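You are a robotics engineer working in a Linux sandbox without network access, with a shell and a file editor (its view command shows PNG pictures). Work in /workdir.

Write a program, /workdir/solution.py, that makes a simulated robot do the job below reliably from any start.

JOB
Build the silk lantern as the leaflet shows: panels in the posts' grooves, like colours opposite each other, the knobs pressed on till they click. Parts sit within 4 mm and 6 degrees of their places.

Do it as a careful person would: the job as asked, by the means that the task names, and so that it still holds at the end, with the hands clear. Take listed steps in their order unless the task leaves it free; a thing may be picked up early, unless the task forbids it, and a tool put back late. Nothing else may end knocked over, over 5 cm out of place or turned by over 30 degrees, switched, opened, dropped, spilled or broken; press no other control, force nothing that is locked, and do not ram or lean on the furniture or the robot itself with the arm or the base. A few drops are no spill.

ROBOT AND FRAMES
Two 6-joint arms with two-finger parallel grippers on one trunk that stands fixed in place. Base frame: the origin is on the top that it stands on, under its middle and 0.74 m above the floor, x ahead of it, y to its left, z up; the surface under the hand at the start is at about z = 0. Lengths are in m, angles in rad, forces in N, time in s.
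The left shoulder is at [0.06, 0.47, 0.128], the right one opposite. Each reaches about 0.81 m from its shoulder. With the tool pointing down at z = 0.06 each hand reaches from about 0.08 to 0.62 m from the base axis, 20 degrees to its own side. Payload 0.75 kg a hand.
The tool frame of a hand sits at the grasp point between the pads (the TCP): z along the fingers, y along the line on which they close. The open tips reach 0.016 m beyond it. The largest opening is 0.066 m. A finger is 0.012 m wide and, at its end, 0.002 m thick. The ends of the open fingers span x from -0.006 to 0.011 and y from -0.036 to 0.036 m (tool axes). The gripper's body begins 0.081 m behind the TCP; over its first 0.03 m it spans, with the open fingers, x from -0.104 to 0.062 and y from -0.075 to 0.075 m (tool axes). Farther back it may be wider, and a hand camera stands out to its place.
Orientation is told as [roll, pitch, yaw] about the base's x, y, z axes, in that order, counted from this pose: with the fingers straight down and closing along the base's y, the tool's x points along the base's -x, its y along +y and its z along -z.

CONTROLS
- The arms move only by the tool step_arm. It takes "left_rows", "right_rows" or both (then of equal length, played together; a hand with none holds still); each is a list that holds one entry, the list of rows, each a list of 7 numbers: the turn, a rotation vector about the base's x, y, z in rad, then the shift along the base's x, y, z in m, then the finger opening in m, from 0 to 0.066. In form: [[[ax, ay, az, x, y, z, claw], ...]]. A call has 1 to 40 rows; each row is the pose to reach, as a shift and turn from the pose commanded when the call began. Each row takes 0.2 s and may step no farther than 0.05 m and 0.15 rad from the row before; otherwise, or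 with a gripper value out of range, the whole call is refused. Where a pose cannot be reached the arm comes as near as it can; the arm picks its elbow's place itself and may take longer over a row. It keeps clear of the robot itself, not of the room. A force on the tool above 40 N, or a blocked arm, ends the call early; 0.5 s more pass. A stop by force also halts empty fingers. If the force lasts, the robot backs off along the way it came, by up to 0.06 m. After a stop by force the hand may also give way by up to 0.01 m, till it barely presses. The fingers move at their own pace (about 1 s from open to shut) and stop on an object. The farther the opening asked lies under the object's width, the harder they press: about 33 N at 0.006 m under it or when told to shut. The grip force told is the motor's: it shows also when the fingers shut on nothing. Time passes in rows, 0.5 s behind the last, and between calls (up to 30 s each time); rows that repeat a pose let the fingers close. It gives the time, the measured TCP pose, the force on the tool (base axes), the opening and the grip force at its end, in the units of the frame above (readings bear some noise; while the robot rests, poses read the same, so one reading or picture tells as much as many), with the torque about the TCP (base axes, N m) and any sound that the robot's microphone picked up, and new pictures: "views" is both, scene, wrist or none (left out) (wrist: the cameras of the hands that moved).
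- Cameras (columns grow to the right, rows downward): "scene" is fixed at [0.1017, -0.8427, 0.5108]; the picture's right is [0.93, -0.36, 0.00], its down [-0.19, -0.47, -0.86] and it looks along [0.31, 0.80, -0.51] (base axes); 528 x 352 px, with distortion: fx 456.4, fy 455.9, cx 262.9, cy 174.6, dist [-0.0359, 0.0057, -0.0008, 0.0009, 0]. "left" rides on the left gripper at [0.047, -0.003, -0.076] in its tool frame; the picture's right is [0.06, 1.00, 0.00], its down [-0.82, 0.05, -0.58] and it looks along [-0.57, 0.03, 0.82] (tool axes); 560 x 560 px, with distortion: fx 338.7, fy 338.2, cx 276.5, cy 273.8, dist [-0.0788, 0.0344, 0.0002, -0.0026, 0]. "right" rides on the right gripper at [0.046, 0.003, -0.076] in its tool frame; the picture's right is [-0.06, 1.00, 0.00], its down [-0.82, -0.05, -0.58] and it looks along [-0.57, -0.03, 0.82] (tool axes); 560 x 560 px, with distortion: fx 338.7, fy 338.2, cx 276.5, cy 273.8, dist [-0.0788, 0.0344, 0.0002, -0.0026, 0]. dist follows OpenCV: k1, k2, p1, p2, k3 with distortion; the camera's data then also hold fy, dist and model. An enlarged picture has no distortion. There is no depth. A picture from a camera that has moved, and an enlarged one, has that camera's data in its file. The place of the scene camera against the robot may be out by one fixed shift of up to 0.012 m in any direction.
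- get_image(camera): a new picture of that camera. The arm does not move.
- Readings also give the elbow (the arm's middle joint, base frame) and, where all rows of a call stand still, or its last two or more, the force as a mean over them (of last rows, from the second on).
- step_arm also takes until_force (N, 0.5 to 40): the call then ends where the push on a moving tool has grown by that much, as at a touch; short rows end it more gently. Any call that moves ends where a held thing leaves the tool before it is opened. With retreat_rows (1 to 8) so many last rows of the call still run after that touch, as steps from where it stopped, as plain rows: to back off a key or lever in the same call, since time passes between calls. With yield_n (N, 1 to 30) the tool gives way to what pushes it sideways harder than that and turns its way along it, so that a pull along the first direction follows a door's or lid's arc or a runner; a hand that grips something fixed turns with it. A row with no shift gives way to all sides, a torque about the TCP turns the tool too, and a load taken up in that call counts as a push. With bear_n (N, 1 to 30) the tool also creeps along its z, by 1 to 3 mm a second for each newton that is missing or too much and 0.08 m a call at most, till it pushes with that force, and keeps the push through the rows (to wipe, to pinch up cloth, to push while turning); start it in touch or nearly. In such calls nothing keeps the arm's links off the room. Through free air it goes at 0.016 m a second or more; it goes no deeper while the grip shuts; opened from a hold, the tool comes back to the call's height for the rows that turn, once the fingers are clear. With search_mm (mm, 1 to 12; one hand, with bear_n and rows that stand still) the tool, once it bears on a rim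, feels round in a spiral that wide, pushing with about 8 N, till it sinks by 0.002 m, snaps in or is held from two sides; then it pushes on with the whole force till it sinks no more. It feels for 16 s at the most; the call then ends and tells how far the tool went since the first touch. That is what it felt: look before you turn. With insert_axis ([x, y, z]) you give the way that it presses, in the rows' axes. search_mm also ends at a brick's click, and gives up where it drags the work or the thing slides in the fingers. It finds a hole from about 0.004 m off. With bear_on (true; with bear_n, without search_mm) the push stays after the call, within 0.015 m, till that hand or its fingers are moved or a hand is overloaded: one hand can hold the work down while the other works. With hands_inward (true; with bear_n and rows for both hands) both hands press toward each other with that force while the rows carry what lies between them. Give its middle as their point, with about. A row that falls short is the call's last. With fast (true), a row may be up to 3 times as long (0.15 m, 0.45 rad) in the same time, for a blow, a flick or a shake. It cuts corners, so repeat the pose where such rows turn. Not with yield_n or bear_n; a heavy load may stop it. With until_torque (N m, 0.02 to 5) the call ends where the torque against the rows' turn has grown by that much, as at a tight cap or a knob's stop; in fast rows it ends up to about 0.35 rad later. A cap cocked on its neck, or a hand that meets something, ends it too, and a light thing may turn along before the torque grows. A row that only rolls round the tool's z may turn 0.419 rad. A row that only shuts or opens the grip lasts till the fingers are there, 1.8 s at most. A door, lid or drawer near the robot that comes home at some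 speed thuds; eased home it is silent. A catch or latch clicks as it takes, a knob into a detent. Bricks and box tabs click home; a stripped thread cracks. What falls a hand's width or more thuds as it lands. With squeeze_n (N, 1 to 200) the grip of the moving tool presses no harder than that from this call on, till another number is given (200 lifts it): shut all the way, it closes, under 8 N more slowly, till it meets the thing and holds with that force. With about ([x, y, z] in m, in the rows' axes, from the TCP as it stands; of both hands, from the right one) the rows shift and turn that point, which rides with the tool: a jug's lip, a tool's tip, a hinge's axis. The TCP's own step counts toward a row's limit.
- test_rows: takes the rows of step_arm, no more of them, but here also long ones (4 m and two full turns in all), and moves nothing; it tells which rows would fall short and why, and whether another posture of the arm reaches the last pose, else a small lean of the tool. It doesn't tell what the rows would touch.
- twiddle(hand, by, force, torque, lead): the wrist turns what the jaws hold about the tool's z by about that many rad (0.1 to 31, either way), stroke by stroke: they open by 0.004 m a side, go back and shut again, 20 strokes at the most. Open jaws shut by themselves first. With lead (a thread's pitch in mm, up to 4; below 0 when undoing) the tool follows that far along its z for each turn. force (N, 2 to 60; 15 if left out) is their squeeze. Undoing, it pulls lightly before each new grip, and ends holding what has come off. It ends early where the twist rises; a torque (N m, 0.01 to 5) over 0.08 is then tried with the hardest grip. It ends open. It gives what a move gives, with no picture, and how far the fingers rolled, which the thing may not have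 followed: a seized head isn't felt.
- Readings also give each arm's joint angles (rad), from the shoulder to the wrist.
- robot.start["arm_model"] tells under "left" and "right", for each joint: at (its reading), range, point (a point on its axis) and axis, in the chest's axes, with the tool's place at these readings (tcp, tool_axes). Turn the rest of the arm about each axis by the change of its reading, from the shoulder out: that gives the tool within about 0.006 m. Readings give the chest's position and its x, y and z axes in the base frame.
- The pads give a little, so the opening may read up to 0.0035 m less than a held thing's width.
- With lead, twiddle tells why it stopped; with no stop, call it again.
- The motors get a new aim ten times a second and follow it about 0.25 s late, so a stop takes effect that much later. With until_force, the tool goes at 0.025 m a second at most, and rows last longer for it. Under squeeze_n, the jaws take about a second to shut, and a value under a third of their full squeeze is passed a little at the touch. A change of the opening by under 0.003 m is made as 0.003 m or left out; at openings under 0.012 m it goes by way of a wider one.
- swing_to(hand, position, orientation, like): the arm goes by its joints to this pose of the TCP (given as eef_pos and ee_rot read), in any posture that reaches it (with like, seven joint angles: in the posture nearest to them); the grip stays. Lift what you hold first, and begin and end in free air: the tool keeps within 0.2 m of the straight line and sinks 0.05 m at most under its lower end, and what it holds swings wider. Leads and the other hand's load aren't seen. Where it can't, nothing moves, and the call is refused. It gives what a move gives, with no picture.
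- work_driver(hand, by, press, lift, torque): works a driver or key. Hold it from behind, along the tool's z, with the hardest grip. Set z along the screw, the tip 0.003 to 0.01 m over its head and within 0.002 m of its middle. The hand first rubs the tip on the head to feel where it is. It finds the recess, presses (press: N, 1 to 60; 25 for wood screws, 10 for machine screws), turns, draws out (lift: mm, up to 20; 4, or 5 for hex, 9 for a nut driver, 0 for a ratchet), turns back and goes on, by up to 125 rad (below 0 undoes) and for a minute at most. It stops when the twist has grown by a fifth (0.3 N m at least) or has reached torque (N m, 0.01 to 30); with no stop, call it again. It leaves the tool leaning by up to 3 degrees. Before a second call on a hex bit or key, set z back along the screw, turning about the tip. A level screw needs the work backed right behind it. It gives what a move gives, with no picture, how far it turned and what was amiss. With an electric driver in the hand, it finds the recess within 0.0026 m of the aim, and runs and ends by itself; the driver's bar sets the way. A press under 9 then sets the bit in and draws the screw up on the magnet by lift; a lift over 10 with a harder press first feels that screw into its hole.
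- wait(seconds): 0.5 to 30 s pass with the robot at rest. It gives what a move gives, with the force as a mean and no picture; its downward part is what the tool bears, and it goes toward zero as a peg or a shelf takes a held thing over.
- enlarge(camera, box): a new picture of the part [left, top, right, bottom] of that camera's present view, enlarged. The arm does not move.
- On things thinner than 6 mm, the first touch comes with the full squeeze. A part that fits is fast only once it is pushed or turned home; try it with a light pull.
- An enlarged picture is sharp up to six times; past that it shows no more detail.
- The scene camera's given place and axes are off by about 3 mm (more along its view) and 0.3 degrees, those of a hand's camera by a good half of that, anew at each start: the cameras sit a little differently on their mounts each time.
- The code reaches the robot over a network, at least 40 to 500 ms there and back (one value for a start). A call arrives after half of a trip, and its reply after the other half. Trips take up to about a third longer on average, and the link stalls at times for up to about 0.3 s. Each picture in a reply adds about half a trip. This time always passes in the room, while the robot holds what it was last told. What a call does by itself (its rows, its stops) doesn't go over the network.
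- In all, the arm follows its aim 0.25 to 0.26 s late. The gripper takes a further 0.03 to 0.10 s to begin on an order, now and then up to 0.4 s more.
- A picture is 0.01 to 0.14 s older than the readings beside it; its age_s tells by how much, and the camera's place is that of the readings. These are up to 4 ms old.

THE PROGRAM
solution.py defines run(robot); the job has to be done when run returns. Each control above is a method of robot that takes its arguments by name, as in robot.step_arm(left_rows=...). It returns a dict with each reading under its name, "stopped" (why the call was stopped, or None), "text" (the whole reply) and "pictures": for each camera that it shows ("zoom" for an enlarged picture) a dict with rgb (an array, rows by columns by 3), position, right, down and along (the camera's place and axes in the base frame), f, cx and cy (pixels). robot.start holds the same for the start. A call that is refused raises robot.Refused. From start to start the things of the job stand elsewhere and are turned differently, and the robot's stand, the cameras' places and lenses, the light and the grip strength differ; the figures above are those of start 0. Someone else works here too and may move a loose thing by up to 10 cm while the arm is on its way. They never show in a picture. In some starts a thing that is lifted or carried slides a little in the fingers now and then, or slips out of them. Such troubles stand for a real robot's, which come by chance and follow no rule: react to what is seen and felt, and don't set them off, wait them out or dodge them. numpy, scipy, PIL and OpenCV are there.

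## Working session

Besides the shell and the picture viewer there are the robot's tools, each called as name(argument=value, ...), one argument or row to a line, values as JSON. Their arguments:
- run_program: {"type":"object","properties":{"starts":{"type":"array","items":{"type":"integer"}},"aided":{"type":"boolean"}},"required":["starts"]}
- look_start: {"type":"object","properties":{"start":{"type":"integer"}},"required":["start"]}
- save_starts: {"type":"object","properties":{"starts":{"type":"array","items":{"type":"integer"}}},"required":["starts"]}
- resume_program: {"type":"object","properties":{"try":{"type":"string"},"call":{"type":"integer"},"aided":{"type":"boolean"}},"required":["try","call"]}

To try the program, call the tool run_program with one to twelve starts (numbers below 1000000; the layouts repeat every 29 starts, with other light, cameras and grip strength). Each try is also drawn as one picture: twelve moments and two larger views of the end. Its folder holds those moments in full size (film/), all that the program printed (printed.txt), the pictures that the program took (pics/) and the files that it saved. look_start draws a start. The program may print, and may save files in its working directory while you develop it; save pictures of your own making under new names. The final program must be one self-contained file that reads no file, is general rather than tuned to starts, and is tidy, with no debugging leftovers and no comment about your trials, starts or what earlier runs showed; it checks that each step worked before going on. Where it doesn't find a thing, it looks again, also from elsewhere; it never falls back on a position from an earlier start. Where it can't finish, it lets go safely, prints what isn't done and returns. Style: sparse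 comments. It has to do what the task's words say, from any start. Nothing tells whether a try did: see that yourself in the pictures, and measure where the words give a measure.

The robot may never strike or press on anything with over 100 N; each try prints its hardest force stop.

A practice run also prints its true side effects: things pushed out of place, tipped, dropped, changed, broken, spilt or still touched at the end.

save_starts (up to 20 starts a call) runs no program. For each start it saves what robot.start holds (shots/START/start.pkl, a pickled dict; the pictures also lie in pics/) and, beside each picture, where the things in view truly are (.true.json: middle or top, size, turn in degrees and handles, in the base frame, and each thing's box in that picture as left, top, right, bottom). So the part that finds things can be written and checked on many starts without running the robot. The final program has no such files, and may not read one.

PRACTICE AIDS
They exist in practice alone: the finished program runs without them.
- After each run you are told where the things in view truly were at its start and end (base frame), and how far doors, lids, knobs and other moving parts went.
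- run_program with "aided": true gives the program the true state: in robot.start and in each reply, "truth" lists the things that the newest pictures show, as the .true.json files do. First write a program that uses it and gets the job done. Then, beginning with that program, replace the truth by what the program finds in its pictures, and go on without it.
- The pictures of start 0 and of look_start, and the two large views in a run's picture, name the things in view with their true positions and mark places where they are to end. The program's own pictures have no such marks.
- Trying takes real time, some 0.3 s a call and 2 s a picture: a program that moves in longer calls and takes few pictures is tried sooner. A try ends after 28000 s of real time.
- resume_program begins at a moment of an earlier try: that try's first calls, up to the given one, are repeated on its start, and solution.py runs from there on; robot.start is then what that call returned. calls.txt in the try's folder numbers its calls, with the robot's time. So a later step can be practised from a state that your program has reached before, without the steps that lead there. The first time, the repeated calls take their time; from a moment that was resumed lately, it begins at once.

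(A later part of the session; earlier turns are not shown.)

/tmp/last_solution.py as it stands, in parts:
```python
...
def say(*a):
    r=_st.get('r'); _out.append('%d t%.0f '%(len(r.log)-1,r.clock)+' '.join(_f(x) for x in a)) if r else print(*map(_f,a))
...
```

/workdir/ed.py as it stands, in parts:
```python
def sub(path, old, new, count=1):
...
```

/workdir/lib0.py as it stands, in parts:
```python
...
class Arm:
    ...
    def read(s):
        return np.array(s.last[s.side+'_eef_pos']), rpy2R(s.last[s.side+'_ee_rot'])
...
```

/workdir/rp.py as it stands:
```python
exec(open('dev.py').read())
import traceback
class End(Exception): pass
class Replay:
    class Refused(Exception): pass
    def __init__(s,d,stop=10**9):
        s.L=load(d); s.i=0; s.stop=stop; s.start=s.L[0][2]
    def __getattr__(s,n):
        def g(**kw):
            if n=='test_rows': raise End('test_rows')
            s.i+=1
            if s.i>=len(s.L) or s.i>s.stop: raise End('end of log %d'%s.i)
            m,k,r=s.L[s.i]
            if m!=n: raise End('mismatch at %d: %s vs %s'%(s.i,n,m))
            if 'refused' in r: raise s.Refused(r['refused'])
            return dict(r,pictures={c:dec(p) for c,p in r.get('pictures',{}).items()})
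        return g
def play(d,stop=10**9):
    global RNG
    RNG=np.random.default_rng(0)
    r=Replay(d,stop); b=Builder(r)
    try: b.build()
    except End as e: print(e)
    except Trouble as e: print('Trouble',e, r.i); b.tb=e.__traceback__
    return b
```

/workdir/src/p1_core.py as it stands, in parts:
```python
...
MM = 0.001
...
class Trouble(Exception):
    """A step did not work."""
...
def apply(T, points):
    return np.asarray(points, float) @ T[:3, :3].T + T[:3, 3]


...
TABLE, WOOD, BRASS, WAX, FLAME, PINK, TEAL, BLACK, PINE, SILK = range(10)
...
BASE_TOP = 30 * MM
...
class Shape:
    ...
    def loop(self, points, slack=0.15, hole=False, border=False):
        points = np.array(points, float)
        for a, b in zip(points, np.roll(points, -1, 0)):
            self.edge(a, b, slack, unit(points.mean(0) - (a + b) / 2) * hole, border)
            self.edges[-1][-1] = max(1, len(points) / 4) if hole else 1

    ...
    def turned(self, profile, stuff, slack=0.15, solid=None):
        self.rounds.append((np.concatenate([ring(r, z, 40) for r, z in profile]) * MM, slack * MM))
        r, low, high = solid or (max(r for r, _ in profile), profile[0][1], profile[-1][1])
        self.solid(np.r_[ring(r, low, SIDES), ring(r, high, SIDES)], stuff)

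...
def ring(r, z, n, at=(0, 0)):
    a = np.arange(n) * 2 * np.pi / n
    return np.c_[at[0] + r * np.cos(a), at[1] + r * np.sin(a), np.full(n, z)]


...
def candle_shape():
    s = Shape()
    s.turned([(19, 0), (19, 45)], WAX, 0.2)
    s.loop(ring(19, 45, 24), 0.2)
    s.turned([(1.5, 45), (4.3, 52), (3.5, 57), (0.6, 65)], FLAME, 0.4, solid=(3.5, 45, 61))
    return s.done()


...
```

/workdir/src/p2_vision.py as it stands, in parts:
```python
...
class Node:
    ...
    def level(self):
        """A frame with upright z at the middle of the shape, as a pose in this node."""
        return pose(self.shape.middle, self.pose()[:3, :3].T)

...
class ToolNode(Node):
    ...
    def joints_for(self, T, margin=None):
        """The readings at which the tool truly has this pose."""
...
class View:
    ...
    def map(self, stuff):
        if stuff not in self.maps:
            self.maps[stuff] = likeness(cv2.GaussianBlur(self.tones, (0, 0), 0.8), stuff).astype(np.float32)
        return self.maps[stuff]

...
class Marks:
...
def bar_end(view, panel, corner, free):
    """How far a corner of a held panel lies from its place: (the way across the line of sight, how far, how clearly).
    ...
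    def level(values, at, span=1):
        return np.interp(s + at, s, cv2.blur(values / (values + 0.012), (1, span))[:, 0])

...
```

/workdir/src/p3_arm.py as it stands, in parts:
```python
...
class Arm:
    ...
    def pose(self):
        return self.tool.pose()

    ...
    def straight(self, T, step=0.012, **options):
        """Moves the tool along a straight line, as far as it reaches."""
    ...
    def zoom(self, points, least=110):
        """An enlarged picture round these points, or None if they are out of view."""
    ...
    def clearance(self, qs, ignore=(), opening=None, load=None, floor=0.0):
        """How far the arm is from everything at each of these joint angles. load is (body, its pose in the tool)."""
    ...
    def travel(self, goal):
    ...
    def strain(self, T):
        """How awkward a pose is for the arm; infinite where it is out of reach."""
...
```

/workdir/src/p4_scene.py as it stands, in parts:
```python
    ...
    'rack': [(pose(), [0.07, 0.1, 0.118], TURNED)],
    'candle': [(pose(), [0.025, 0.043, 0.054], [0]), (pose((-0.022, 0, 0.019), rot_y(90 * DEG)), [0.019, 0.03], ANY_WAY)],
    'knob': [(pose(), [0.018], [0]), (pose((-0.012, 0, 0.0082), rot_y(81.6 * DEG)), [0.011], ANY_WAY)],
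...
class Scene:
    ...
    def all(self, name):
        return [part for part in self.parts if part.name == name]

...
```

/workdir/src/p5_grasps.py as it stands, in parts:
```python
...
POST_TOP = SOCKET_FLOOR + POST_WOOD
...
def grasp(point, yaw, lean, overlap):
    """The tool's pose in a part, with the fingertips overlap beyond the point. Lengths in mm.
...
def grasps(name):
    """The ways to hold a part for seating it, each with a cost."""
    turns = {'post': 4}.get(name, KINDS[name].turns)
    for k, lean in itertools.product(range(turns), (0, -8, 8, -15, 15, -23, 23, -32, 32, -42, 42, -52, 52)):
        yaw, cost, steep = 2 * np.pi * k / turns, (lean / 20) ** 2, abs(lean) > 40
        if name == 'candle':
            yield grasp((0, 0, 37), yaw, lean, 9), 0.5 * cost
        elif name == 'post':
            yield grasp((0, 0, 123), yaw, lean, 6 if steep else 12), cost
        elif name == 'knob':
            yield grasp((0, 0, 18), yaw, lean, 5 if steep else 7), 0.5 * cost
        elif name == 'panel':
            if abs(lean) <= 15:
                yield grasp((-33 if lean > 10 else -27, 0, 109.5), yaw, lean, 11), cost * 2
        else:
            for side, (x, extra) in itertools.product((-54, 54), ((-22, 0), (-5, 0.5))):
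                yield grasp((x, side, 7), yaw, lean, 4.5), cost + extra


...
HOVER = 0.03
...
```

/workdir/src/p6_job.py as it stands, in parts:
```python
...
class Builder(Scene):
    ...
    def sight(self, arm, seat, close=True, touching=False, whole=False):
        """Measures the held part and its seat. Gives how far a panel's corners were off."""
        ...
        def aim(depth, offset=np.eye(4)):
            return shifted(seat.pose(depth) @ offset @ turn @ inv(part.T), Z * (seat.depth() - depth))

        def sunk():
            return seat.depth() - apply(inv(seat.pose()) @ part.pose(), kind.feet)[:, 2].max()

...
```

```bash
cd /workdir && cat src/p6_job.py; cat devlog.py; cat mk.sh
```

```text
# ---------------------------------------------------------------- the job

SEATED = {'candle': spread((0.2, 0.2, 1), (0.4, 0.4, 1)), 'post': spread((0.2, 0.2, 0.8), (0.25, 0.25, 0.2)),
          'panel': spread((0.3, 0.1, 0.3), (0.6, 0.5, 0.3)), 'frame': spread((0.2, 0.2, 0.5), (0.7, 0.7, 0.4)),
          'knob': spread((1, 1, 1), (0.6, 0.6, 0.5))}
SLID = spread((0.1, 2.5, 0.1), (1.5, 0.05, 2))
BLURRED = spread((0.3, 0.5, 0.3), (0.1, 0.1, 0.3))
NUDGED = spread((0.01, 0.01, 0.3), (0.5, 0.5, 0.01))
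AWKWARD = 1.5


class Builder(Scene):

    def __init__(self, robot):
        super().__init__(robot)
        self.seats, self.homes, self.lost, self.setbacks = [], {}, [], 0

    def built(self):
        return [self.base] + [seat.part for seat in self.seats if seat.part]

    # ------------------------------------------------------------ taking and setting down

    def take(self, arm, part, G):
        """Closes the hand on a part, by the grasp G."""
        kind, reach = KINDS[part.name], Reach(arm)
        if part is not self.left.held:
            self.homes[part] = [(part.parent, part.T)]
        arm.claw = kind.open
        height = next((h for h in (0.06, 0.045) if reach.strain(part.pose() @ G, h) < 2
                       and reach.free(part.pose() @ G, h, kind.open, part)), kind.lift)
        arm.travel(arm.tool.joints_for(shifted(part.pose() @ G, Z * height)))
        for height in (0.022, 0.0):
            before = part.pose()
            self.world.doubt(part, spread((0.5, 0, 0), 0) * (part.name == 'panel'))
            score = self.track([arm.look()], [part], [ON_TABLE * k for k in (0.3, 1, 2.5)], part.level())
            if score is not None and score < 1.2 or norm((part.pose() - before)[:3, 3]) > 0.02:
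                raise Astray(part)
            arm.straight(shifted(part.pose() @ G, Z * (height + 3 * MM)), 0.008)
        miss = arm.settle(part.pose() @ G, np.zeros((1, 3)), 0.9 * MM, 3)
        arm.grip(0.0, kind.squeeze)
        say('grip', part.name, arm.opening / MM, miss / MM, (inv(G) @ inv(part.pose()) @ arm.pose())[:3, 3] / MM)
        if abs(arm.opening - kind.width + MM) > 3.2 * MM or arm.opening < 1.5 * MM:
            arm.grip(kind.open)
            raise Astray(part, 'was missed')
        self.hold(arm, part, G)

    def hold(self, arm, part, G):
        """Takes a part to be where the closed pads put it."""
        seen, meant = inv(arm.pose()) @ part.pose(), inv(G)
        slide = (seen @ G)[:3, 3] * (1, 0, 1)
        tip = turn_of(seen @ G)[1]
        self.world.place(part, arm.tool, pose(slide, rot_y(tip)) @ meant, np.zeros(6))
        loose = 1.5 if part.name in ('knob', 'candle') else 0.3
        self.world.doubt(part, spread((loose, 1, 0.3), (0.8, 0.3, 0.8)), G)
        arm.held = part
        self.G = G  # dev

    def pick(self, arm, part, G):
        kind, in_lantern = KINDS[part.name], part.parent is self.base
        self.take(arm, part, G)
        arm.rise(max(kind.lift, (kind.entry + 0.03 - part.pose()[2, 3]) * in_lantern), 0.006)

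    def let_go(self, arm, by=0.012):
        part, arm.held = arm.held, None
        self.world.place(part, None, part.pose(), spread(1, 1.5))
        arm.grip(min(WIDE, KINDS[part.name].width + by))

    def set_down(self, arm, T):
        part = arm.held
        arm.travel(arm.tool.joints_for(shifted(T @ inv(part.T), Z * 0.04)))
        self.track([arm.look()], [part], [SLID * k for k in (0.6, 1.5, 4)], arm.pads(), 1.65)
        arm.straight(shifted(T @ inv(part.T), Z * 6 * MM), 0.008)
        arm.straight(shifted(T @ inv(part.T), -Z * MM), 0.002, learn=0, rest=1)
        self.let_go(arm)
        self.world.place(part, None, T, ON_TABLE)
        arm.rise(0.05, 0.008)

    @contextlib.contextmanager
    def foresight(self):
        """Gives the right hand's reach as it will be once the lantern stands."""
        self.world.keep_out['lantern'] = plain_shape((-70, -70, 0), (70, 70, 185), BLACK), self.base.pose()
        try:
            yield Reach(self.right, self.all('post') + self.all('panel'))
        finally:
            del self.world.keep_out['lantern']

    def bare_spots(self, part):
        """Places on the table with room for a part, from which the right hand takes it with ease."""
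        disc = cv2.circle(np.zeros((29, 29), np.float32), (14, 14), 14, 1, -1)
        places = Plan(self.views, (0.08, -0.56), (0.48, 0.14)).search([(TABLE, 0.0, disc / disc.sum())], count=60, apart=0.035)
        places = np.array([T for score, T in places if score > 0.6]).reshape(-1, 4, 4)
        others = [(body.shape, body.pose()) for body in self.world.bodies() if body.shape.stuff[0] != BLACK and body is not part]
        with self.foresight() as reach:
            return [Spot(T) for T in places[gaps(part.shape, places, others) > 0.035] if reach.can_take(part, T, 0.2)]

    def set_aside(self, part):
        """Stands a part upright on a bare spot, with either hand. False if neither can."""
        spots = self.bare_spots(part)
        for arm in (self.right, self.left):
            if part.parent in (self.right.tool, self.left.tool) and arm.held is not part:
                continue
            if arm is self.left:
                self.park(self.right)
            plan = next(plans(arm, part, spots, None if arm.held else part.pose()), None)
            if plan:
                G, spot, turn = plan
                say('note', 'aside', part.name, arm.side, spot.T[:2, 3], G[:3, 2])
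                if not arm.held:
                    self.pick(arm, part, G)
                self.set_down(arm, spot.T @ turn)
                self.park(self.left)
                return True
        return False

    # ------------------------------------------------------------ seating

    def steady(self):
        """A post that nothing touches stands upright in its socket."""
        for seat in self.seats:
            if seat.name == 'post' and seat.part:
                off = inv(seat.T) @ seat.part.T
                top = apply(off, Z * POST_WOOD) * (1, 1, 0)
                foot = np.clip(top, -0.6 * MM, 0.6 * MM)
                R = rot_of(np.cross(Z, np.clip(top - foot, -3 * MM, 3 * MM)) * 0.4 / POST_WOOD) @ rot_z(np.clip(yaw_of(off), -0.05, 0.05))
                self.world.place(seat.part, self.base, seat.T @ pose(foot, R), SEATED['post'])

    def landmarks(self, but=()):
        return [part for part in self.built() if part.name not in ('panel', 'knob') and part not in but]

    def follow_lantern(self, view, but=()):
        """Measures the lantern in a view. Gives the parts that served as landmarks."""
        self.steady()
        fixed = self.landmarks(but)
        score = self.track([view], fixed, [NUDGED * k for k in (1, 5, 16)], good=1.4, by_colour=False)
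        if score is not None and score < 1.05:
            raise Astray(self.base)
        return fixed

    def inspect(self):
        """Measures the lantern from above."""
        arm, top = self.right, apply(self.base.pose(), Z * POST_TOP)
        arm.claw = WIDE
        view = self.peek(arm, top, 0.27, within=25 * DEG, ignore=self.built()) or self.peek(arm, top, 0.25, ignore=self.built())
        if view:
            fixed = self.follow_lantern(view)
            fit(self.world, [zoom for zoom in [arm.zoom(apply(self.base.pose(), square(0.07, POST_TOP)))] if zoom], fixed)
        say('inspect', [np.r_[apply(inv(s.T) @ s.part.T, Z * POST_WOOD)[:2] / MM, yaw_of(inv(s.T) @ s.part.T) / DEG] for s in self.seats[1:5]])

    def gauge(self, arm, whole=False):
        """Finds how a panel sits between the pads, from its top corners or also the near foot.

        Gives the enlarged views and how far the corners were off.
        """
        part, world = arm.held, self.world
        near = np.sign(apply(inv(part.pose()), arm.camera.pose()[:3, 3])[0])
        corners = (np.array([(-48, 0, 114), (48, 0, 114), (48, 0, 0)]) * (near, 1, 1) * MM)[:2 + whole]
        zooms = [arm.zoom(apply(part.pose(), [corner]), 130) for corner in corners]
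        if not all(zooms):
            raise Trouble('the panel has swung out of view')
        ways, misses, scores = map(np.array, zip(*(bar_end(zoom, part, corner, free) for zoom, corner, free in zip(zooms, corners, (1, 0, 1)))))
        say('  gauge', misses / MM, scores)
        if whole or np.abs(misses).max() > 0.6 * MM:
            world.doubt(part, SLID * (1, 1, 1, 1, 0, 1), arm.pads())
            A = adjoint(inv(part.pose()) @ arm.camera.pose()) @ world.relative(part, arm.camera)
            world.update(np.c_[np.cross(corners, ways), ways] @ A, misses, np.where(scores > 1.1, 0.1, 2) * MM)
        return zooms, np.abs(misses).max() if scores.min() > 1.05 else np.inf

    def sight(self, arm, seat, close=True, touching=False, whole=False):
        """Measures the held part and its seat. Gives how far a panel's corners were off."""
        part, kind, world = arm.held, KINDS[seat.name], self.world
        view = arm.look()
        fixed = self.follow_lantern(view, seat.supports() if touching else ())
        zooms, off = [], 0
        if seat.name != 'panel':
            score = self.track([view], [part], [SLID * k for k in (0.6, 1.5, 4)], arm.pads(), 1.65)
            if score is not None and score < 1.1:
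                raise Trouble('cannot tell how the %s sits in the hand' % part.name)
        elif part.pose()[2, 3] > BASE_TOP + 0.04:
            zooms, off = self.gauge(arm, whole)
        if close:
            marks = Marks(world, view, part).points
            zooms += [arm.zoom(apply(part.pose(), points)) for points in kind.sights
                      if not whole and (norm(marks - points.mean(0)) < np.ptp(points[:, 0])).any()]
            world.doubt(part, BLURRED * ((1, 0, 1, 0, 1, 0) if seat.name == 'panel' else 1), arm.pads())
            world.doubt(self.base, NUDGED)
            fine = fit(world, [zoom for zoom in zooms if zoom], fixed + [part])
            say('  zoom', [(b.name, *f) for b, f in fine.items() if f[1]])
        say('sight', turn_of(part.T @ self.G) / DEG, (part.T @ self.G)[:3, 3] / MM)
        return off

    def seat_it(self, arm, seat, turn):
        part, kind = arm.held, KINDS[seat.name]

        def aim(depth, offset=np.eye(4)):
            return shifted(seat.pose(depth) @ offset @ turn @ inv(part.T), Z * (seat.depth() - depth))

        def sunk():
            return seat.depth() - apply(inv(seat.pose()) @ part.pose(), kind.feet)[:, 2].max()

        def state():
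            return apply(inv(seat.pose() @ turn) @ part.pose(), kind.feet[:2]) / MM - (kind.feet[:2] + Z * seat.depth()) / MM

        def line_up(attempt):
            if seat.name == 'panel':
                for k in range(6):
                    arm.straight(aim(-HOVER - 4 * MM, pose((0, 0.019 + 0.006 * (k % 3), 0))))
                    if self.sight(arm, seat, whole=True) < 0.4 * MM and k:
                        break
                else:
                    raise Trouble('cannot tell how the panel sits in the hand')
                arm.straight(aim(-HOVER), 0.006)
                self.sight(arm, seat, False)
                arm.settle(aim(-0.026), apply(part.T, kind.feet), MM, 4)
            for height in (9 * MM, 4 * MM):
                arm.straight(aim(-height), 0.004)
                self.sight(arm, seat)
                if sunk() < -height - 4 * MM:
                    return False
            x, y, yaw = RNG.normal(size=3) * np.clip(attempt - 1, 0, 3) * (0.17 * MM, 0.17 * MM, 0.15 * DEG)
            miss = arm.settle(aim(-1.8 * MM, pose((x, y, 0), rot_z(yaw))), apply(part.T, kind.feet), kind.within)
            say('settled', seat.name, attempt, miss / MM, state())
            return True

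        def lower(depth, first):
            arm.straight(shifted(arm.pose(), Z * (sunk() - depth)) if first else aim(depth), 0.0015 if depth < 0.015 else 0.004, learn=0)
            felt = sunk()
            self.sight(arm, seat, False, touching=True)
            say('  stage', depth / MM, felt / MM, sunk() / MM, state())
            if depth > 0.1:
                return sunk() > depth - 0.025
            return sunk() > 0.95 * depth - 2 * MM and (depth > 0.015 or felt - sunk() < 1.5 * MM)

        height = 0.04 if arm.strain(aim(-0.04)) < 1.5 else HOVER
        arm.travel(arm.tool.joints_for(aim(-height)))
        stages = [d for d in np.array([kind.probe / MM, kind.probe / MM + 4, 15, 50]) * MM if d < seat.depth() - 3 * MM] + [seat.depth()]
        for attempt in range(6):
            self.sight(arm, seat, False)
            if line_up(attempt) and all(lower(depth, depth == stages[0]) for depth in stages):
                break
            arm.rise(sunk() + (HOVER if seat.name == 'panel' else 0.012), 0.004)
        else:
            raise Trouble('the %s does not go in' % seat.name)

    def press(self, arm):
        """Pushes straight down, harder step by step, until something clicks. Gives whether it did."""
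        start = T = arm.pose()
        for _ in range(14):
            T = shifted(T, (start - arm.pose())[:3, 3] * (0.6, 0.6, 0) - Z * 2 * MM)
            if 'snap' in arm.sounds or not arm.follow([arm.tool.joints_for(T)], step=0.003, learn=0, rest=1):
                break
            say('press', (arm.pose() - start)[:3, 3] / MM, arm.reply['right_ft_force'])
        arm.follow([arm.q], learn=0)
        return 'snap' in arm.sounds

    def tamp(self, arm, knob):
        """Presses on a knob with the shut fingertips. Gives whether it clicked."""
        top, reach = apply(knob.pose(), Z * 0.025), Reach(arm)
        ways = [(cost + reach.strain(T, 0.03), T) for G, cost in grasps('knob')
                for T in [pose(top - G[:3, :3] @ (2.5 * MM, 0, 16 * MM), G[:3, :3])]]
        cost, T = min(ways, key=lambda way: way[0])
        arm.claw = 0.0
        arm.travel(arm.tool.joints_for(shifted(T, Z * 0.03)))
        arm.settle(shifted(T, Z * 3 * MM), np.zeros((1, 3)), MM, 3)
        arm.straight(T, 0.002)
        clicked = self.press(arm)
        arm.rise(0.04, 0.008)
        return clicked

    def leave(self, arm, seat, turn):
        """Lets go of a seated part and checks that it stays."""
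        part = arm.held
        self.let_go(arm)
        self.world.place(part, self.base, inv(self.base.pose()) @ seat.pose() @ turn, SEATED[seat.name])
        self.homes[part] = [(self.base, part.T)]
        seat.part = part
        arm.rise(0.05, 0.008)
        view = arm.look()
        self.follow_lantern(view)
        score = self.track([view], [part], [np.zeros(6)])
        say('seated', seat.name, score, turn_of(inv(seat.T @ turn) @ part.T) / DEG, (inv(seat.T @ turn) @ part.T)[:3, 3] / MM)
        if score is not None and score < 1.3 or not seat.holds(part):
            seat.part = None
            raise Astray(part)

    # ------------------------------------------------------------ fetching

    def pass_over(self, part, seats):
        """The left hand fetches a panel and holds it out to the right one. Gives the right one's plan, if there is one."""
        left, right = self.left, self.right
        self.park(right)
        meet = meeting(left, right, part, plans(right, part, seats))
        if not meet:
            return None
        side, q, plan = meet
        say('pass', left.tool.pose_at(q)[:3, 3], side[:3, 2], side[:3, 3])
        if not left.held:
            self.pick(left, part, side)
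        left.travel(q)
        self.world.doubt(part, SLID * 2, left.pads())
        self.take(right, part, plan[0])
        left.held = None
        left.grip(KINDS['panel'].open)
        left.straight(left.pose() @ pose(-Z * 0.06))
        self.park(left)
        return plan

    def fetch(self, part, seats):
        """Gets a part into the right hand. Gives (grasp, seat, turn)."""
        arm = self.right
        if part.shape is self.shapes['plain post']:
            if tilt_of(part.pose()) > 10 * DEG and not self.set_aside(part):
                raise Trouble('cannot stand the post up')
            turn, = self.find_grooves(part, [pose()])
            self.world.place(part, None, part.pose() @ turn, ON_TABLE)
            part.shape = self.shapes['post']
        plan = None if self.left.held else next(plans(arm, part, seats, part.pose(), AWKWARD), None)
        if not plan and part.name == 'panel':
            plan = self.pass_over(part, seats)
            if plan:
                return plan
        elif not plan:
            self.set_aside(part)
        plan = plan or next(plans(arm, part, seats, part.pose()), None)
        if not plan or self.left.held:
            raise Trouble('cannot get the ' + part.name)
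        self.pick(arm, part, plan[0])
        return plan

    # ------------------------------------------------------------ the steps

    def make_room(self):
        """Draws the base nearer if a side is out of reach, and moves what the lantern would put out of reach."""
        for _ in range(2):
            if hardest_panel(self.right, self.seats, np.zeros(3)) > 0.7:
                self.draw_base()
        for part in self.all('knob') + self.all('frame'):
            with self.foresight() as reach:
                easy = reach.can_take(part, part.pose(), AWKWARD)
            if not easy:
                self.set_aside(part)

    def draw_base(self):
        """Pulls the base along by the shut fingertips in its hollow."""
        arm, base = self.right, self.base
        others = [(body.shape, body.pose()) for body in self.world.bodies() if body.shape.stuff[0] != BLACK and body is not base]
        toward = unit((arm.chain.shoulder - base.pose()[:3, 3]) * (1, 1, 0))
        shifts = [rot_z(angle * DEG) @ toward * far * MM for angle in range(-60, 61, 15) for far in (15, 25, 35, 45)]
        shifts = [(min(hardest_panel(arm, self.seats, shift), 9) + 10 * norm(shift) - shift @ toward, shift) for shift in shifts
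                  if gaps(base.shape, np.array([shifted(base.pose(), shift * t) for t in (0.5, 1)]), others).min() > 0.01]
        if not shifts:
            return
        shift = min(shifts, key=lambda pair: pair[0])[1]
        say('note', 'draw', shift * 1000)
        heading = np.arctan2(-shift[1], -shift[0])
        arm.claw = 0.0
        arm.travel(arm.tool.joints_for(pose(apply(base.pose(), Z * 0.09), rot_z(heading) @ TOOL_DOWN)))
        self.follow_lantern(arm.look())
        T = pose(apply(base.pose(), Z * (BASE_TOP + 4 * MM)), rot_z(heading) @ TOOL_DOWN)
        arm.straight(T, 0.008)
        arm.straight(shifted(T, shift + unit(shift) * 0.012), 0.004, learn=0)
        arm.straight(shifted(T, shift), 0.004, learn=0)
        arm.rise(0.07)
        self.world.place(base, None, shifted(base.pose(), shift), ON_TABLE * 1.5)
        self.follow_lantern(arm.look())

    def open_seats(self, part):
        seats = [seat for seat in self.seats if seat.name == part.name and not seat.part]
        if part.name != 'panel':
            return seats
        return [seat for seat in seats if seat.opposite.part and seat.opposite.part.shape is part.shape] \
            or [seat for seat in seats if not seat.opposite.part]

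    def install(self, name, count):
        """Sees to it that this many parts of a kind are in their seats."""
        arm = self.right
        if sum(part.name == name for part in self.built()) >= count:
            return
        loose = [part for part in self.all(name) if part not in self.built()]
        loose.sort(key=lambda part: norm(part.pose()[:3, 3] - arm.chain.shoulder))
        part = arm.held or self.left.held or loose[self.setbacks % len(loose)]
        plan = None
        if arm.held:
            if name == 'panel' or self.setbacks % 2 or not self.set_aside(part):
                plan = next(plans(arm, part, self.open_seats(part)), None)
            if arm.held and not plan and (name == 'panel' or not self.set_aside(part)):
                raise Trouble('no seat is in reach for the ' + name)
        elif name in ('panel', 'frame') and not self.left.held:
            self.inspect()
        say('plan', name)
        _, seat, turn = plan or self.fetch(part, self.open_seats(part))
        self.homes[part][1:] = [(self.base, seat.T @ turn)]
        arm.sounds = ''
        self.seat_it(arm, seat, turn)
        clicked = name != 'knob' or self.press(arm)
        self.leave(arm, seat, turn)
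        if not (clicked or self.tamp(arm, part)):
            print('No click was heard from a knob.')

    def recover(self):
        """Gets the hands clear, and finds what was lost."""
        for arm in (self.right, self.left):
            arm.note(self.robot.wait(seconds=0.5))
            arm.check_grip()
            if arm is self.right or not arm.held:
                deep = KINDS[arm.held.name].entry + HOVER - arm.held.pose()[2, 3] if arm.held else 0
                if arm.pose()[2, 3] < 0.27 or deep > 0:
                    arm.rise(max(0.05, deep), 0.008)
        while self.lost:
            thing = self.lost[0]
            if thing not in (self.right.held, self.left.held):
                self.seek(thing, self.homes.get(thing, [(thing.parent, thing.T)]))
                for seat in self.open_seats(thing):
                    if seat.holds(thing):
                        seat.part = thing
                        if thing.name == 'knob':
                            self.right.sounds = ''
                            self.tamp(self.right, thing)
            self.lost.pop(0)

    def persist(self, step, *arguments):
        """Tries a step until it works."""
        for self.setbacks in range(7):
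            try:
                if self.setbacks:
                    self.recover()
                return step(*arguments)
            except (Trouble, self.robot.Refused) as trouble:
                print('Setback:', trouble)
                say('note', trouble)
                if isinstance(trouble, Astray) and trouble.thing not in self.lost:
                    self.lost.append(trouble.thing)
        raise Trouble('gave up after too many setbacks')

    def build(self):
        self.survey()
        self.seats = lantern_seats(self.base)
        self.persist(self.make_room)
        for name, total in (('candle', 1), ('post', 4), ('panel', 4), ('frame', 1), ('knob', 4)):
            for count in range(1, total + 1):
                self.persist(self.install, name, count)

    def stand_clear(self):
        """Sets down whatever is still held, and parks the arms."""
        for arm in (self.right, self.left):
            with contextlib.suppress(Trouble, self.robot.Refused):
                if arm.held:
                    self.recover()
                    plan = next(plans(arm, arm.held, self.bare_spots(arm.held)), None)
                    if plan:
                        self.set_down(arm, plan[1].T @ plan[2])
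                self.park(arm)


def run(robot):
    builder = Builder(robot)
    try:
        builder.build()
    except Trouble as trouble:
        undone = [seat.name for seat in builder.seats if not seat.part] or ['all']
        print('Stopped: %s. Not in place: %s.' % (trouble, ', '.join(undone)))
    builder.stand_clear()


import pickle as _pk, traceback as _tb, time as _time
_out=[]; _st={}
def _f(x):
    if isinstance(x,(float,np.floating)): return '%.2f'%x
    if isinstance(x,(list,tuple,np.ndarray)): return '['+' '.join(_f(y) for y in x)+']'
    return str(x)
def say(*a):
    r=_st.get('r'); _out.append('%d t%.0f '%(len(r.log)-1,r.clock)+' '.join(_f(x) for x in a)) if r else print(*map(_f,a))
class Log:
    def __init__(s,robot): s.r=robot; s.log=[('start',{},robot.start)]; s.start=robot.start; s.Refused=robot.Refused; s.clock=0
    def __getattr__(s,n):
        f=getattr(s.r,n)
        def g(**kw):
            try: r=f(**kw)
            except s.Refused as e: say('REFUSED',n,str(e)[:200]); s.log.append((n,kw,{'refused':str(e)})); raise
            s.clock=r.get('clock',s.clock); k=dict(r); k['pictures']={c:dict(p,rgb=cv2.imencode('.png',np.ascontiguousarray(p['rgb']))[1]) for c,p in r.get('pictures',{}).items()}
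            s.log.append((n,kw,k))
            if r.get('stopped') or r.get('heard') or 'out of reach' in r.get('text',''): say('!!',n,r.get('stopped'),r.get('heard'),'OUT OF REACH' if 'out of reach' in r['text'] else '')
            return r
        return g
    def save(s): _pk.dump(s.log,open('log.pkl','wb'))
_run=run
def run(robot):
    r=_st['r']=Log(robot); t0=_time.process_time()
    try: _run(r)
    except Exception: say(_tb.format_exc()); print(_tb.format_exc()[-600:])
    say('cpu',_time.process_time()-t0); r.save(); open('say.txt','w').write('\n'.join(_out)+'\n')
cd /workdir && cat src/p*.py devlog.py > solution.py && python -c "import solution"
```

View /workdir/v/a.png

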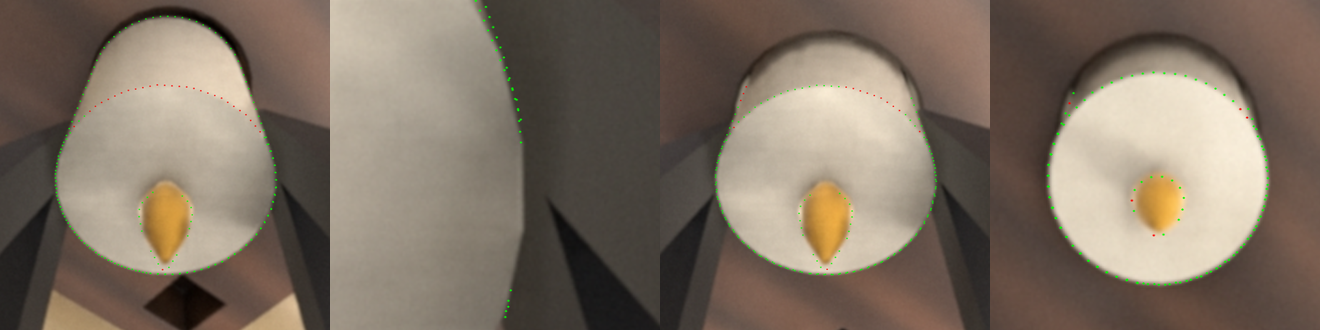

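```bash
cd /workdir && grep -h "seated candle" runs/02[3-6]*/say.txt; grep -h "seated knob" runs/02[3-6]*/say.txt; grep -h "seated frame" runs/02[3-6]*/say.txt; cat dev.py; cat o2.py; cat e5.py | head -80; cat pat.py
```

```text
63 t118 seated candle 1.89 [0.12 0.08 0.18] [0.48 -0.43 2.86]
64 t125 seated candle 1.93 [0.06 -0.02 0.01] [-0.00 0.12 2.92]
64 t136 seated candle 1.94 [0.00 -0.05 0.31] [-0.26 0.43 2.37]
67 t153 seated candle 1.96 [0.04 0.12 0.04] [0.67 -0.45 3.38]
65 t138 seated candle 1.90 [-0.01 -0.14 0.22] [-0.47 0.27 3.45]
68 t146 seated candle 1.88 [0.01 -0.19 -0.19] [-0.68 -0.52 2.31]
98 t221 seated candle 1.85 [-0.05 -0.05 -0.15] [-0.16 0.30 2.98]
87 t180 seated candle 1.92 [0.03 -0.06 0.00] [0.03 -0.11 3.63]
68 t141 seated candle 1.86 [-0.13 0.19 0.03] [0.75 0.12 2.41]
718 t896 seated knob 1.82 [-0.22 1.87 -0.04] [1.04 0.76 0.23]
752 t958 seated knob 1.81 [1.53 -0.27 0.03] [-0.83 -0.65 0.27]
788 t1025 seated knob 1.83 [-0.06 -1.23 0.07] [-0.27 0.54 -0.02]
822 t1077 seated knob 1.77 [0.00 1.30 -0.01] [0.36 -0.02 0.27]
904 t1476 seated knob 1.80 [-0.22 2.00 0.01] [1.37 0.34 0.76]
940 t1552 seated knob 1.81 [0.07 -1.94 0.02] [-0.91 0.38 0.58]
975 t1620 seated knob 1.83 [-1.53 -0.49 -0.02] [0.40 1.02 0.14]
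686 t845 seated frame 1.90 [-0.16 0.23 -0.07] [0.56 -0.29 -0.62]
874 t1419 seated frame 1.84 [-0.20 0.31 -0.02] [0.56 -0.31 0.66]
import sys,glob,pickle
for _f in sorted(glob.glob('/workdir/src/p*.py')): exec(compile(open(_f).read(),_f,'exec'))
from rr import *; from mont import mont
from truth import things,start as start_of
def show(world,view,bodies,sc=1,crop=None):
    im=cv2.resize(view.rgb,None,fx=sc,fy=sc,interpolation=cv2.INTER_CUBIC)
    for b in bodies:
        m=Marks(world,view,b)
        if not len(m): continue
        m.measure(4); m.match(1.0)
        for u,q in zip(m.project()[0],m.quality): cv2.circle(im,tuple(int(round(((v+.5)*sc-.5)*16)) for v in u),14,(0,255,0) if q>.25 else (255,0,0),-1,cv2.LINE_AA,4)
    return im if crop is None else im[crop[1]*sc:crop[3]*sc,crop[0]*sc:crop[2]*sc]
np.set_printoptions(suppress=True,linewidth=200)
def say(*a): pass
exec(open('rp.py').read().replace("exec(open('dev.py').read())","exec(open('dev.py').read()); exec(open(sys.argv[1]+'/solution.py').read().split('import pickle as _pk')[0])"))
d=sys.argv[1]; name=sys.argv[2]; idx=list(map(int,sys.argv[3:])); ims={}; R=[]
_fit=fit
def fit(world,views,bodies):
    r=_fit(world,views,bodies); i=R[0].i; b=[b for b in bodies if b.name==name]
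    if i in idx and views and b:
        v=views[0]; px=v.pixels(apply(inv(v.pose())@b[0].pose(),b[0].shape.cloud)); c=px.mean(0).astype(int); h=int(np.ptp(px,axis=0).max()*.65); c=np.clip(c,h,559-h)
        ims[i]=show(world,v,b,3,(c[0]-h,c[1]-h,c[0]+h,c[1]+h))
    return r
_i=Replay.__init__
def ii(s,*a): _i(s,*a); R.append(s)
Replay.__init__=ii
play(d,max(idx)); print(list(ims)); mont(list(ims.values()),'v/a.png',4,330)
import sys; a=sys.argv[1:]; sys.argv=sys.argv[:1]
exec(open('e3.py').read())
from scipy.ndimage import median_filter
def bar_end(view, panel, corner, free):
    """How far a corner of a held panel lies from its place: (the way across the line of sight, how far, how clearly).

    The panel shows edge-on, as an even strip that stops at a free corner. A joint lies 9 mm inside each top corner.
    """
    T = inv(view.pose()) @ panel.pose()
    ray, outward = corner - inv(T)[:3, 3], np.sign(corner[0]) * X
    way = unit(np.cross(Y, ray))
    way *= np.sign(way @ outward)
    s, y = np.arange(-160, 161) * MM / 8, np.arange(-32, 33) * MM / 8
    pixels = view.pixels(apply(T, corner + s[:, None, None] * way + y[:, None] * Y))
    tones = cv2.GaussianBlur(pick_up(view.tones, pixels), (0, 0), 1.5)
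    across = norm(np.gradient(cv2.blur(tones, (7, 1)), axis=0)[:, [24, 32, 40]]).min(1)
    along = norm(np.gradient(cv2.blur(tones, (1, 7)), axis=1))
    sides = np.minimum(along[:, 6:18].max(1), along[:, 47:59].max(1))
    middle = median_filter(tones[:, 24:41].mean(1), (25, 1))
    step = np.pad(norm(middle[14:] - middle[:-14]), 7)

    def level(values, at, span=1):
        return np.interp(s + at, s, cv2.blur(values / (values + 0.012), (1, span))[:, 0])

    def most(values, span):
        return cv2.dilate(values, np.ones((span, 1)))[:, 0]

    if not free:
        across = cv2.GaussianBlur(across, (1, 0), 0, sigmaY=3)[:, 0]
    score = level(across, 0) - 0.5 * (s / 0.02) ** 2
    score += 0.4 * step / (step + 0.2)
    if corner[2]:
        joint = ray - 9 * MM * outward
        joint = joint @ way * norm(ray) / (joint @ unit(ray))
        score += 0.8 * level(most(across, 7), joint) - 0.6 * level(most(across, max(1, int(-8 * joint / MM) - 20)), joint / 2)
    if free:
        score += 0.7 * (level(sides, -2.2 * MM, 24) - level(sides, 2.2 * MM, 24))
        score -= np.interp(s - 8 * MM, s, np.clip(most(step, 101) * 2 - 0.4, 0, 1))
    score[(across < np.maximum(most(across, 7), 0.002)) | ~view.inside(pixels[:, 32], 12)] = -1
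    return way, s[score.argmax()], score.max(), score[np.abs(s-s[score.argmax()])>1.2*MM].max()
for d in D: d['new']=bar_end(V(d),Pn(d['T']),d['corner'],d['free'])[1:]
rows=[]
for k in 'FNB':
    L=[d for d in D if d['kind']==k]; ch=[d for d in L if abs(d['new'][0]-d['old'][0])>0.9*MM]
    m=np.array([d['new'][1]-d['new'][2] for d in L]); print(k,len(L),'changed',len(ch),'score',np.percentile([d['new'][1] for d in L],[2,10,50]).round(2),'margin',np.percentile(m,[2,10,50]).round(2))
    if k=='F': rows.append([patch(d,d['new'][0],lo=-14,txt='%.1f %.1f'%d['new'][1:]) for d in ch[::max(1,len(ch)//21)][:21]])
    rows.append([patch(L[i],L[i]['new'][0],lo=-14,txt='%.1f %.1f'%L[i]['new'][1:]) for i in np.argsort(m)[:21]])
sheet(rows)
# usage: pat.py run : dumps rectified corner patches
exec(open('rp.py').read().replace("exec(open('dev.py').read())","exec(open('dev.py').read()); exec(open(sys.argv[1]+'/solution.py').read().split('import pickle as _pk')[0])"))
d=sys.argv[1]; out=[]; R=[]
_i=Replay.__init__
def ii(s,*a): _i(s,*a); R.append(s)
Replay.__init__=ii
_b=bar_end
def bar_end(view,panel,corner,free,*a):
    r=_b(view,panel,corner,free,*a)
    out.append(dict(i=R[0].i,rgb=view.rgb,f=view.f,c=view.c,k=view.k,T=inv(view.pose())@panel.pose(),corner=corner,free=free,old=r[1:],run=d[5:]))
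    return r
play(d)
pickle.dump(out,open('pat/%s.pkl'%d[5:],'wb')); print(d,len(out))
```

```bash
cd /workdir && cat ed.py && cat > /tmp/e.py <<'EOF'
exec(open('ed.py').read())
sub('p1','''    s.turned([(19, 0), (19, 45)], WAX, 0.2)
    s.loop(ring(19, 45, 24), 0.2)
    s.turned([(1.5, 45), (4.3, 52), (3.5, 57), (0.6, 65)], FLAME, 0.4, solid=(3.5, 45, 61))''','''    s.turned([(19, 0), (19, 48)], WAX, 0.2)
    s.loop(ring(19, 48, 24), 0.2)
    s.turned([(1.5, 48), (4, 54), (3.3, 59), (0.6, 65)], FLAME, 0.4, solid=(3.5, 48, 62))''')
sub('p4',"[0.025, 0.043, 0.054], [0]), (pose((-0.022, 0, 0.019)","[0.025, 0.046, 0.056], [0]), (pose((-0.024, 0, 0.019)")
sub('p5',"grasp((0, 0, 37), yaw, lean, 9)","grasp((0, 0, 39), yaw, lean, 9)")
sub('p2',"def bar_end(view, panel, corner, free):","def bar_end(view, panel, corner, free, trust=0.0):")
sub('p2',"    score = level(across, 0) - 0.5 * (s / 0.02) ** 2\n","    score = level(across, 0) - 0.5 * (s / 0.02) ** 2 + trust * np.exp(-(s / MM) ** 2)\n")
sub('p6','''        zooms = [arm.zoom(apply(part.pose(), [corner]), 130) for corner in corners]
        if not all(zooms):
            raise Trouble('the panel has swung out of view')
        ways, misses, scores = map(np.array, zip(*(bar_end(zoom, part, corner, free) for zoom, corner, free in zip(zooms, corners, (1, 0, 1)))))
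        say('  gauge', misses / MM, scores)
        if whole or np.abs(misses).max() > 0.6 * MM:
''','''        zooms = [arm.zoom(apply(part.pose(), corners[:1]), 140), arm.zoom(apply(part.pose(), corners[1:]), 150 + 70 * whole)]
        if not all(zooms):
            raise Trouble('the panel has swung out of view')
        ends = [bar_end(zooms[k > 0], part, corner, k != 1, 0.35 * (not whole)) for k, corner in enumerate(corners)]
        ways, misses, scores = map(np.array, zip(*ends))
        say('  gauge', misses / MM, scores)
        if whole or np.abs(misses).max() > 0.6 * MM and scores.min() > 1.05:
''')
sub('p6',"        elif part.pose()[2, 3] > BASE_TOP + 0.04:\n","        elif part.pose()[2, 3] > POST_TOP - 0.012:\n")
sub('p6','''                for k in range(6):
                    arm.straight(aim(-HOVER - 4 * MM, pose((0, 0.019 + 0.006 * (k % 3), 0))))
                    if self.sight(arm, seat, whole=True) < 0.4 * MM and k:
                        break
''','''                for k, inward in enumerate(backdrops() * 2):
                    arm.straight(aim(-HOVER - 4 * MM, pose(Y * inward)))
                    if self.sight(arm, seat, whole=True) < 0.4 * MM and k:
                        break
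''')
sub('p6','''        def line_up(attempt):''','''        def backdrops():
            """Shifts toward the lantern's middle at which a panel's foot stands out, best against the table."""
            outside = [y for y in (-0.042, -0.048, -0.054) for T in [aim(-HOVER - 4 * MM, pose(Y * y))]
                       if arm.strain(T) < 1.5 and arm.clearance([arm.tool.joints_for(T)])[0] > 0.012]
            return outside + [0.019, 0.025, 0.031]

        def line_up(attempt):''')
sub('p6','''                self.sight(arm, seat)
                if sunk() < -height - 4 * MM:
                    return False''','''                if MM < self.sight(arm, seat) < np.inf or sunk() < -height - 4 * MM:
                    return False''')
sub('p6','''        height = 0.04 if arm.strain(aim(-0.04)) < 1.5 else HOVER
        arm.travel(arm.tool.joints_for(aim(-height)))
''','''        height = 0.04 if arm.strain(aim(-0.04)) < 1.5 else HOVER
        arm.travel(arm.tool.joints_for(aim(-height, pose(Y * backdrops()[0] * (seat.name == 'panel')))))
''')
EOF
python /tmp/e.py && ./mk.sh; grep -h "gauge" runs/026_start5/say.txt | head -60
```

```text
def sub(path, old, new, count=1):
    p='/workdir/src/'+path if not path.startswith('/') else path
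    import glob
    p=glob.glob(p+'*')[0]
    s=open(p).read()
    assert s.count(old)>=1, ('missing',path,old[:60])
    assert count!=1 or s.count(old)==1, ('many',path,old[:60])
    open(p,'w').write(s.replace(old,new))
253 t484   gauge [1.88 -1.50] [2.01 1.39]
258 t486   gauge [0.00 0.00 2.00] [2.02 1.39 1.45]
263 t489   gauge [0.00 0.12 0.00] [2.13 1.35 1.42]
267 t492   gauge [0.00 0.12] [2.04 1.35]
273 t499   gauge [0.00 0.12] [2.28 1.35]
279 t502   gauge [0.00 0.25] [2.29 1.37]
293 t523   gauge [0.00 0.25] [2.28 1.37]
297 t526   gauge [0.00 0.25] [2.26 1.37]
301 t528   gauge [0.12 0.25] [2.31 1.37]
305 t531   gauge [0.00 0.25] [2.00 1.37]
340 t619   gauge [-2.62 11.38] [1.77 1.30]
345 t622   gauge [0.62 0.50 1.88] [2.22 1.34 1.59]
350 t625   gauge [0.00 0.00 0.00] [2.30 1.27 1.51]
354 t629   gauge [0.00 0.00] [2.26 1.28]
359 t634   gauge [0.00 0.00] [2.24 1.28]
365 t638   gauge [0.00 0.12] [2.22 1.29]
376 t655   gauge [0.00 0.12] [2.26 1.28]
380 t657   gauge [0.00 0.12] [2.24 1.28]
384 t660   gauge [0.00 0.12] [2.18 1.29]
388 t663   gauge [0.38 8.38] [2.15 1.33]
392 t670   gauge [0.38 1.62] [1.55 1.06]
397 t672   gauge [0.00 1.25 5.38] [1.53 1.05 1.36]
402 t675   gauge [0.00 2.00 0.00] [1.45 1.00 1.62]
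407 t679   gauge [0.00 -6.25 0.00] [1.71 0.80 1.63]
412 t682   gauge [0.12 0.00 0.00] [2.30 1.29 1.51]
416 t686   gauge [0.00 0.00] [2.24 1.28]
421 t691   gauge [0.00 0.00] [2.28 1.28]
427 t695   gauge [0.00 0.12] [2.21 1.28]
437 t709   gauge [0.00 0.12] [2.23 1.28]
441 t712   gauge [0.12 0.12] [2.32 1.28]
445 t714   gauge [0.00 0.12] [2.12 1.29]
449 t717   gauge [0.00 9.38] [2.26 1.31]
453 t723   gauge [0.75 0.12] [1.53 0.95]
458 t725   gauge [0.00 1.12 6.12] [1.56 1.02 1.13]
463 t729   gauge [0.00 1.75 0.00] [1.47 1.01 1.60]
468 t732   gauge [0.00 10.25 0.00] [1.47 0.79 1.63]
473 t735   gauge [0.00 0.12 0.00] [1.47 0.94 1.63]
478 t738   gauge [0.12 -0.25 0.00] [1.52 0.94 1.59]
483 t741   gauge [-0.12 -7.75 0.00] [1.53 0.77 1.66]
489 t748   gauge [0.25 0.00] [2.24 1.29]
494 t750   gauge [0.25 -0.12 0.12] [2.24 1.28 1.54]
499 t753   gauge [0.00 0.00 0.00] [2.25 1.28 1.51]
503 t757   gauge [0.00 0.00] [2.23 1.28]
508 t763   gauge [0.00 0.00] [2.22 1.28]
514 t767   gauge [0.00 0.12] [2.23 1.28]
525 t783   gauge [0.00 0.12] [2.17 1.28]
529 t785   gauge [0.12 0.12] [2.26 1.28]
533 t788   gauge [0.25 0.12] [2.23 1.28]
537 t792   gauge [0.25 8.50] [2.18 1.33]
541 t798   gauge [0.50 2.12] [1.53 0.97]
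546 t800   gauge [0.00 1.12 5.38] [1.62 1.10 1.52]
551 t804   gauge [0.12 3.12 0.00] [1.74 1.04 1.64]
556 t807   gauge [0.00 -4.50 0.00] [1.82 1.22 1.63]
561 t810   gauge [0.00 0.00 0.00] [2.17 1.28 1.58]
565 t814   gauge [0.00 0.00] [2.25 1.27]
571 t822   gauge [0.00 0.00] [2.27 1.27]
577 t826   gauge [0.00 0.00] [2.21 1.26]
587 t839   gauge [0.00 0.12] [2.21 1.28]
591 t842   gauge [0.25 0.12] [2.29 1.28]
595 t844   gauge [0.00 0.12] [2.21 1.28]
```

```bash
cd /workdir && cat > /tmp/e.py <<'EOF'
exec(open('ed.py').read())
sub('p6',"np.where(scores > 1.1, 0.1, 2) * MM","np.where(scores > 1.05, 0.1, 10) * MM")
EOF
python /tmp/e.py && ./mk.sh; cat sm.py; cat sl.sh
```

```text
# compact summary of runs: sm.py prefix...
import sys,glob,re
for pre in sys.argv[1:]:
  for d in sorted(glob.glob('runs/%s*'%pre)):
    try: L=open(d+'/say.txt').read().split('\n')
    except Exception: print(d,'no log'); continue
    out=[]; 
    for l in L:
        w=l.split()
        if len(w)<3: continue
        if w[2]=='plan': out.append(w[3][:2])
        elif w[2]=='pass': out[-1]+='H'
        elif w[2]=='settled': out[-1]+='.'
        elif w[2]=='!!' and 'snap' not in l: out.append('<%s %s>'%(w[0],' '.join(x for x in w[4:] if x!='None')[:32]))
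        elif w[2]=='REFUSED': out.append('<%s refused>'%w[0])
        elif w[2]=='note': out.append('<%s %s>'%(w[0],' '.join(w[3:])[:50]))
        elif w[2]=='cpu': out.append('%s/%s'%(w[0],w[1]))
    print(d[5:],' '.join(out))
# usage: sl.sh dir from to [exclude] : say lines between two calls
awk -v a=$2 -v b=$3 '$1>=a && $1<=b' runs/$1/say.txt | grep -v -E "${4:-track base|zoom}" | cut -d' ' -f1,3- | sed 's/\.\([0-9]\)[0-9]/.\1/g; s/-0\.0/0/g; s/0\.0/0/g; s/  */ /g; s/[][]//g' | cut -c1-120
```

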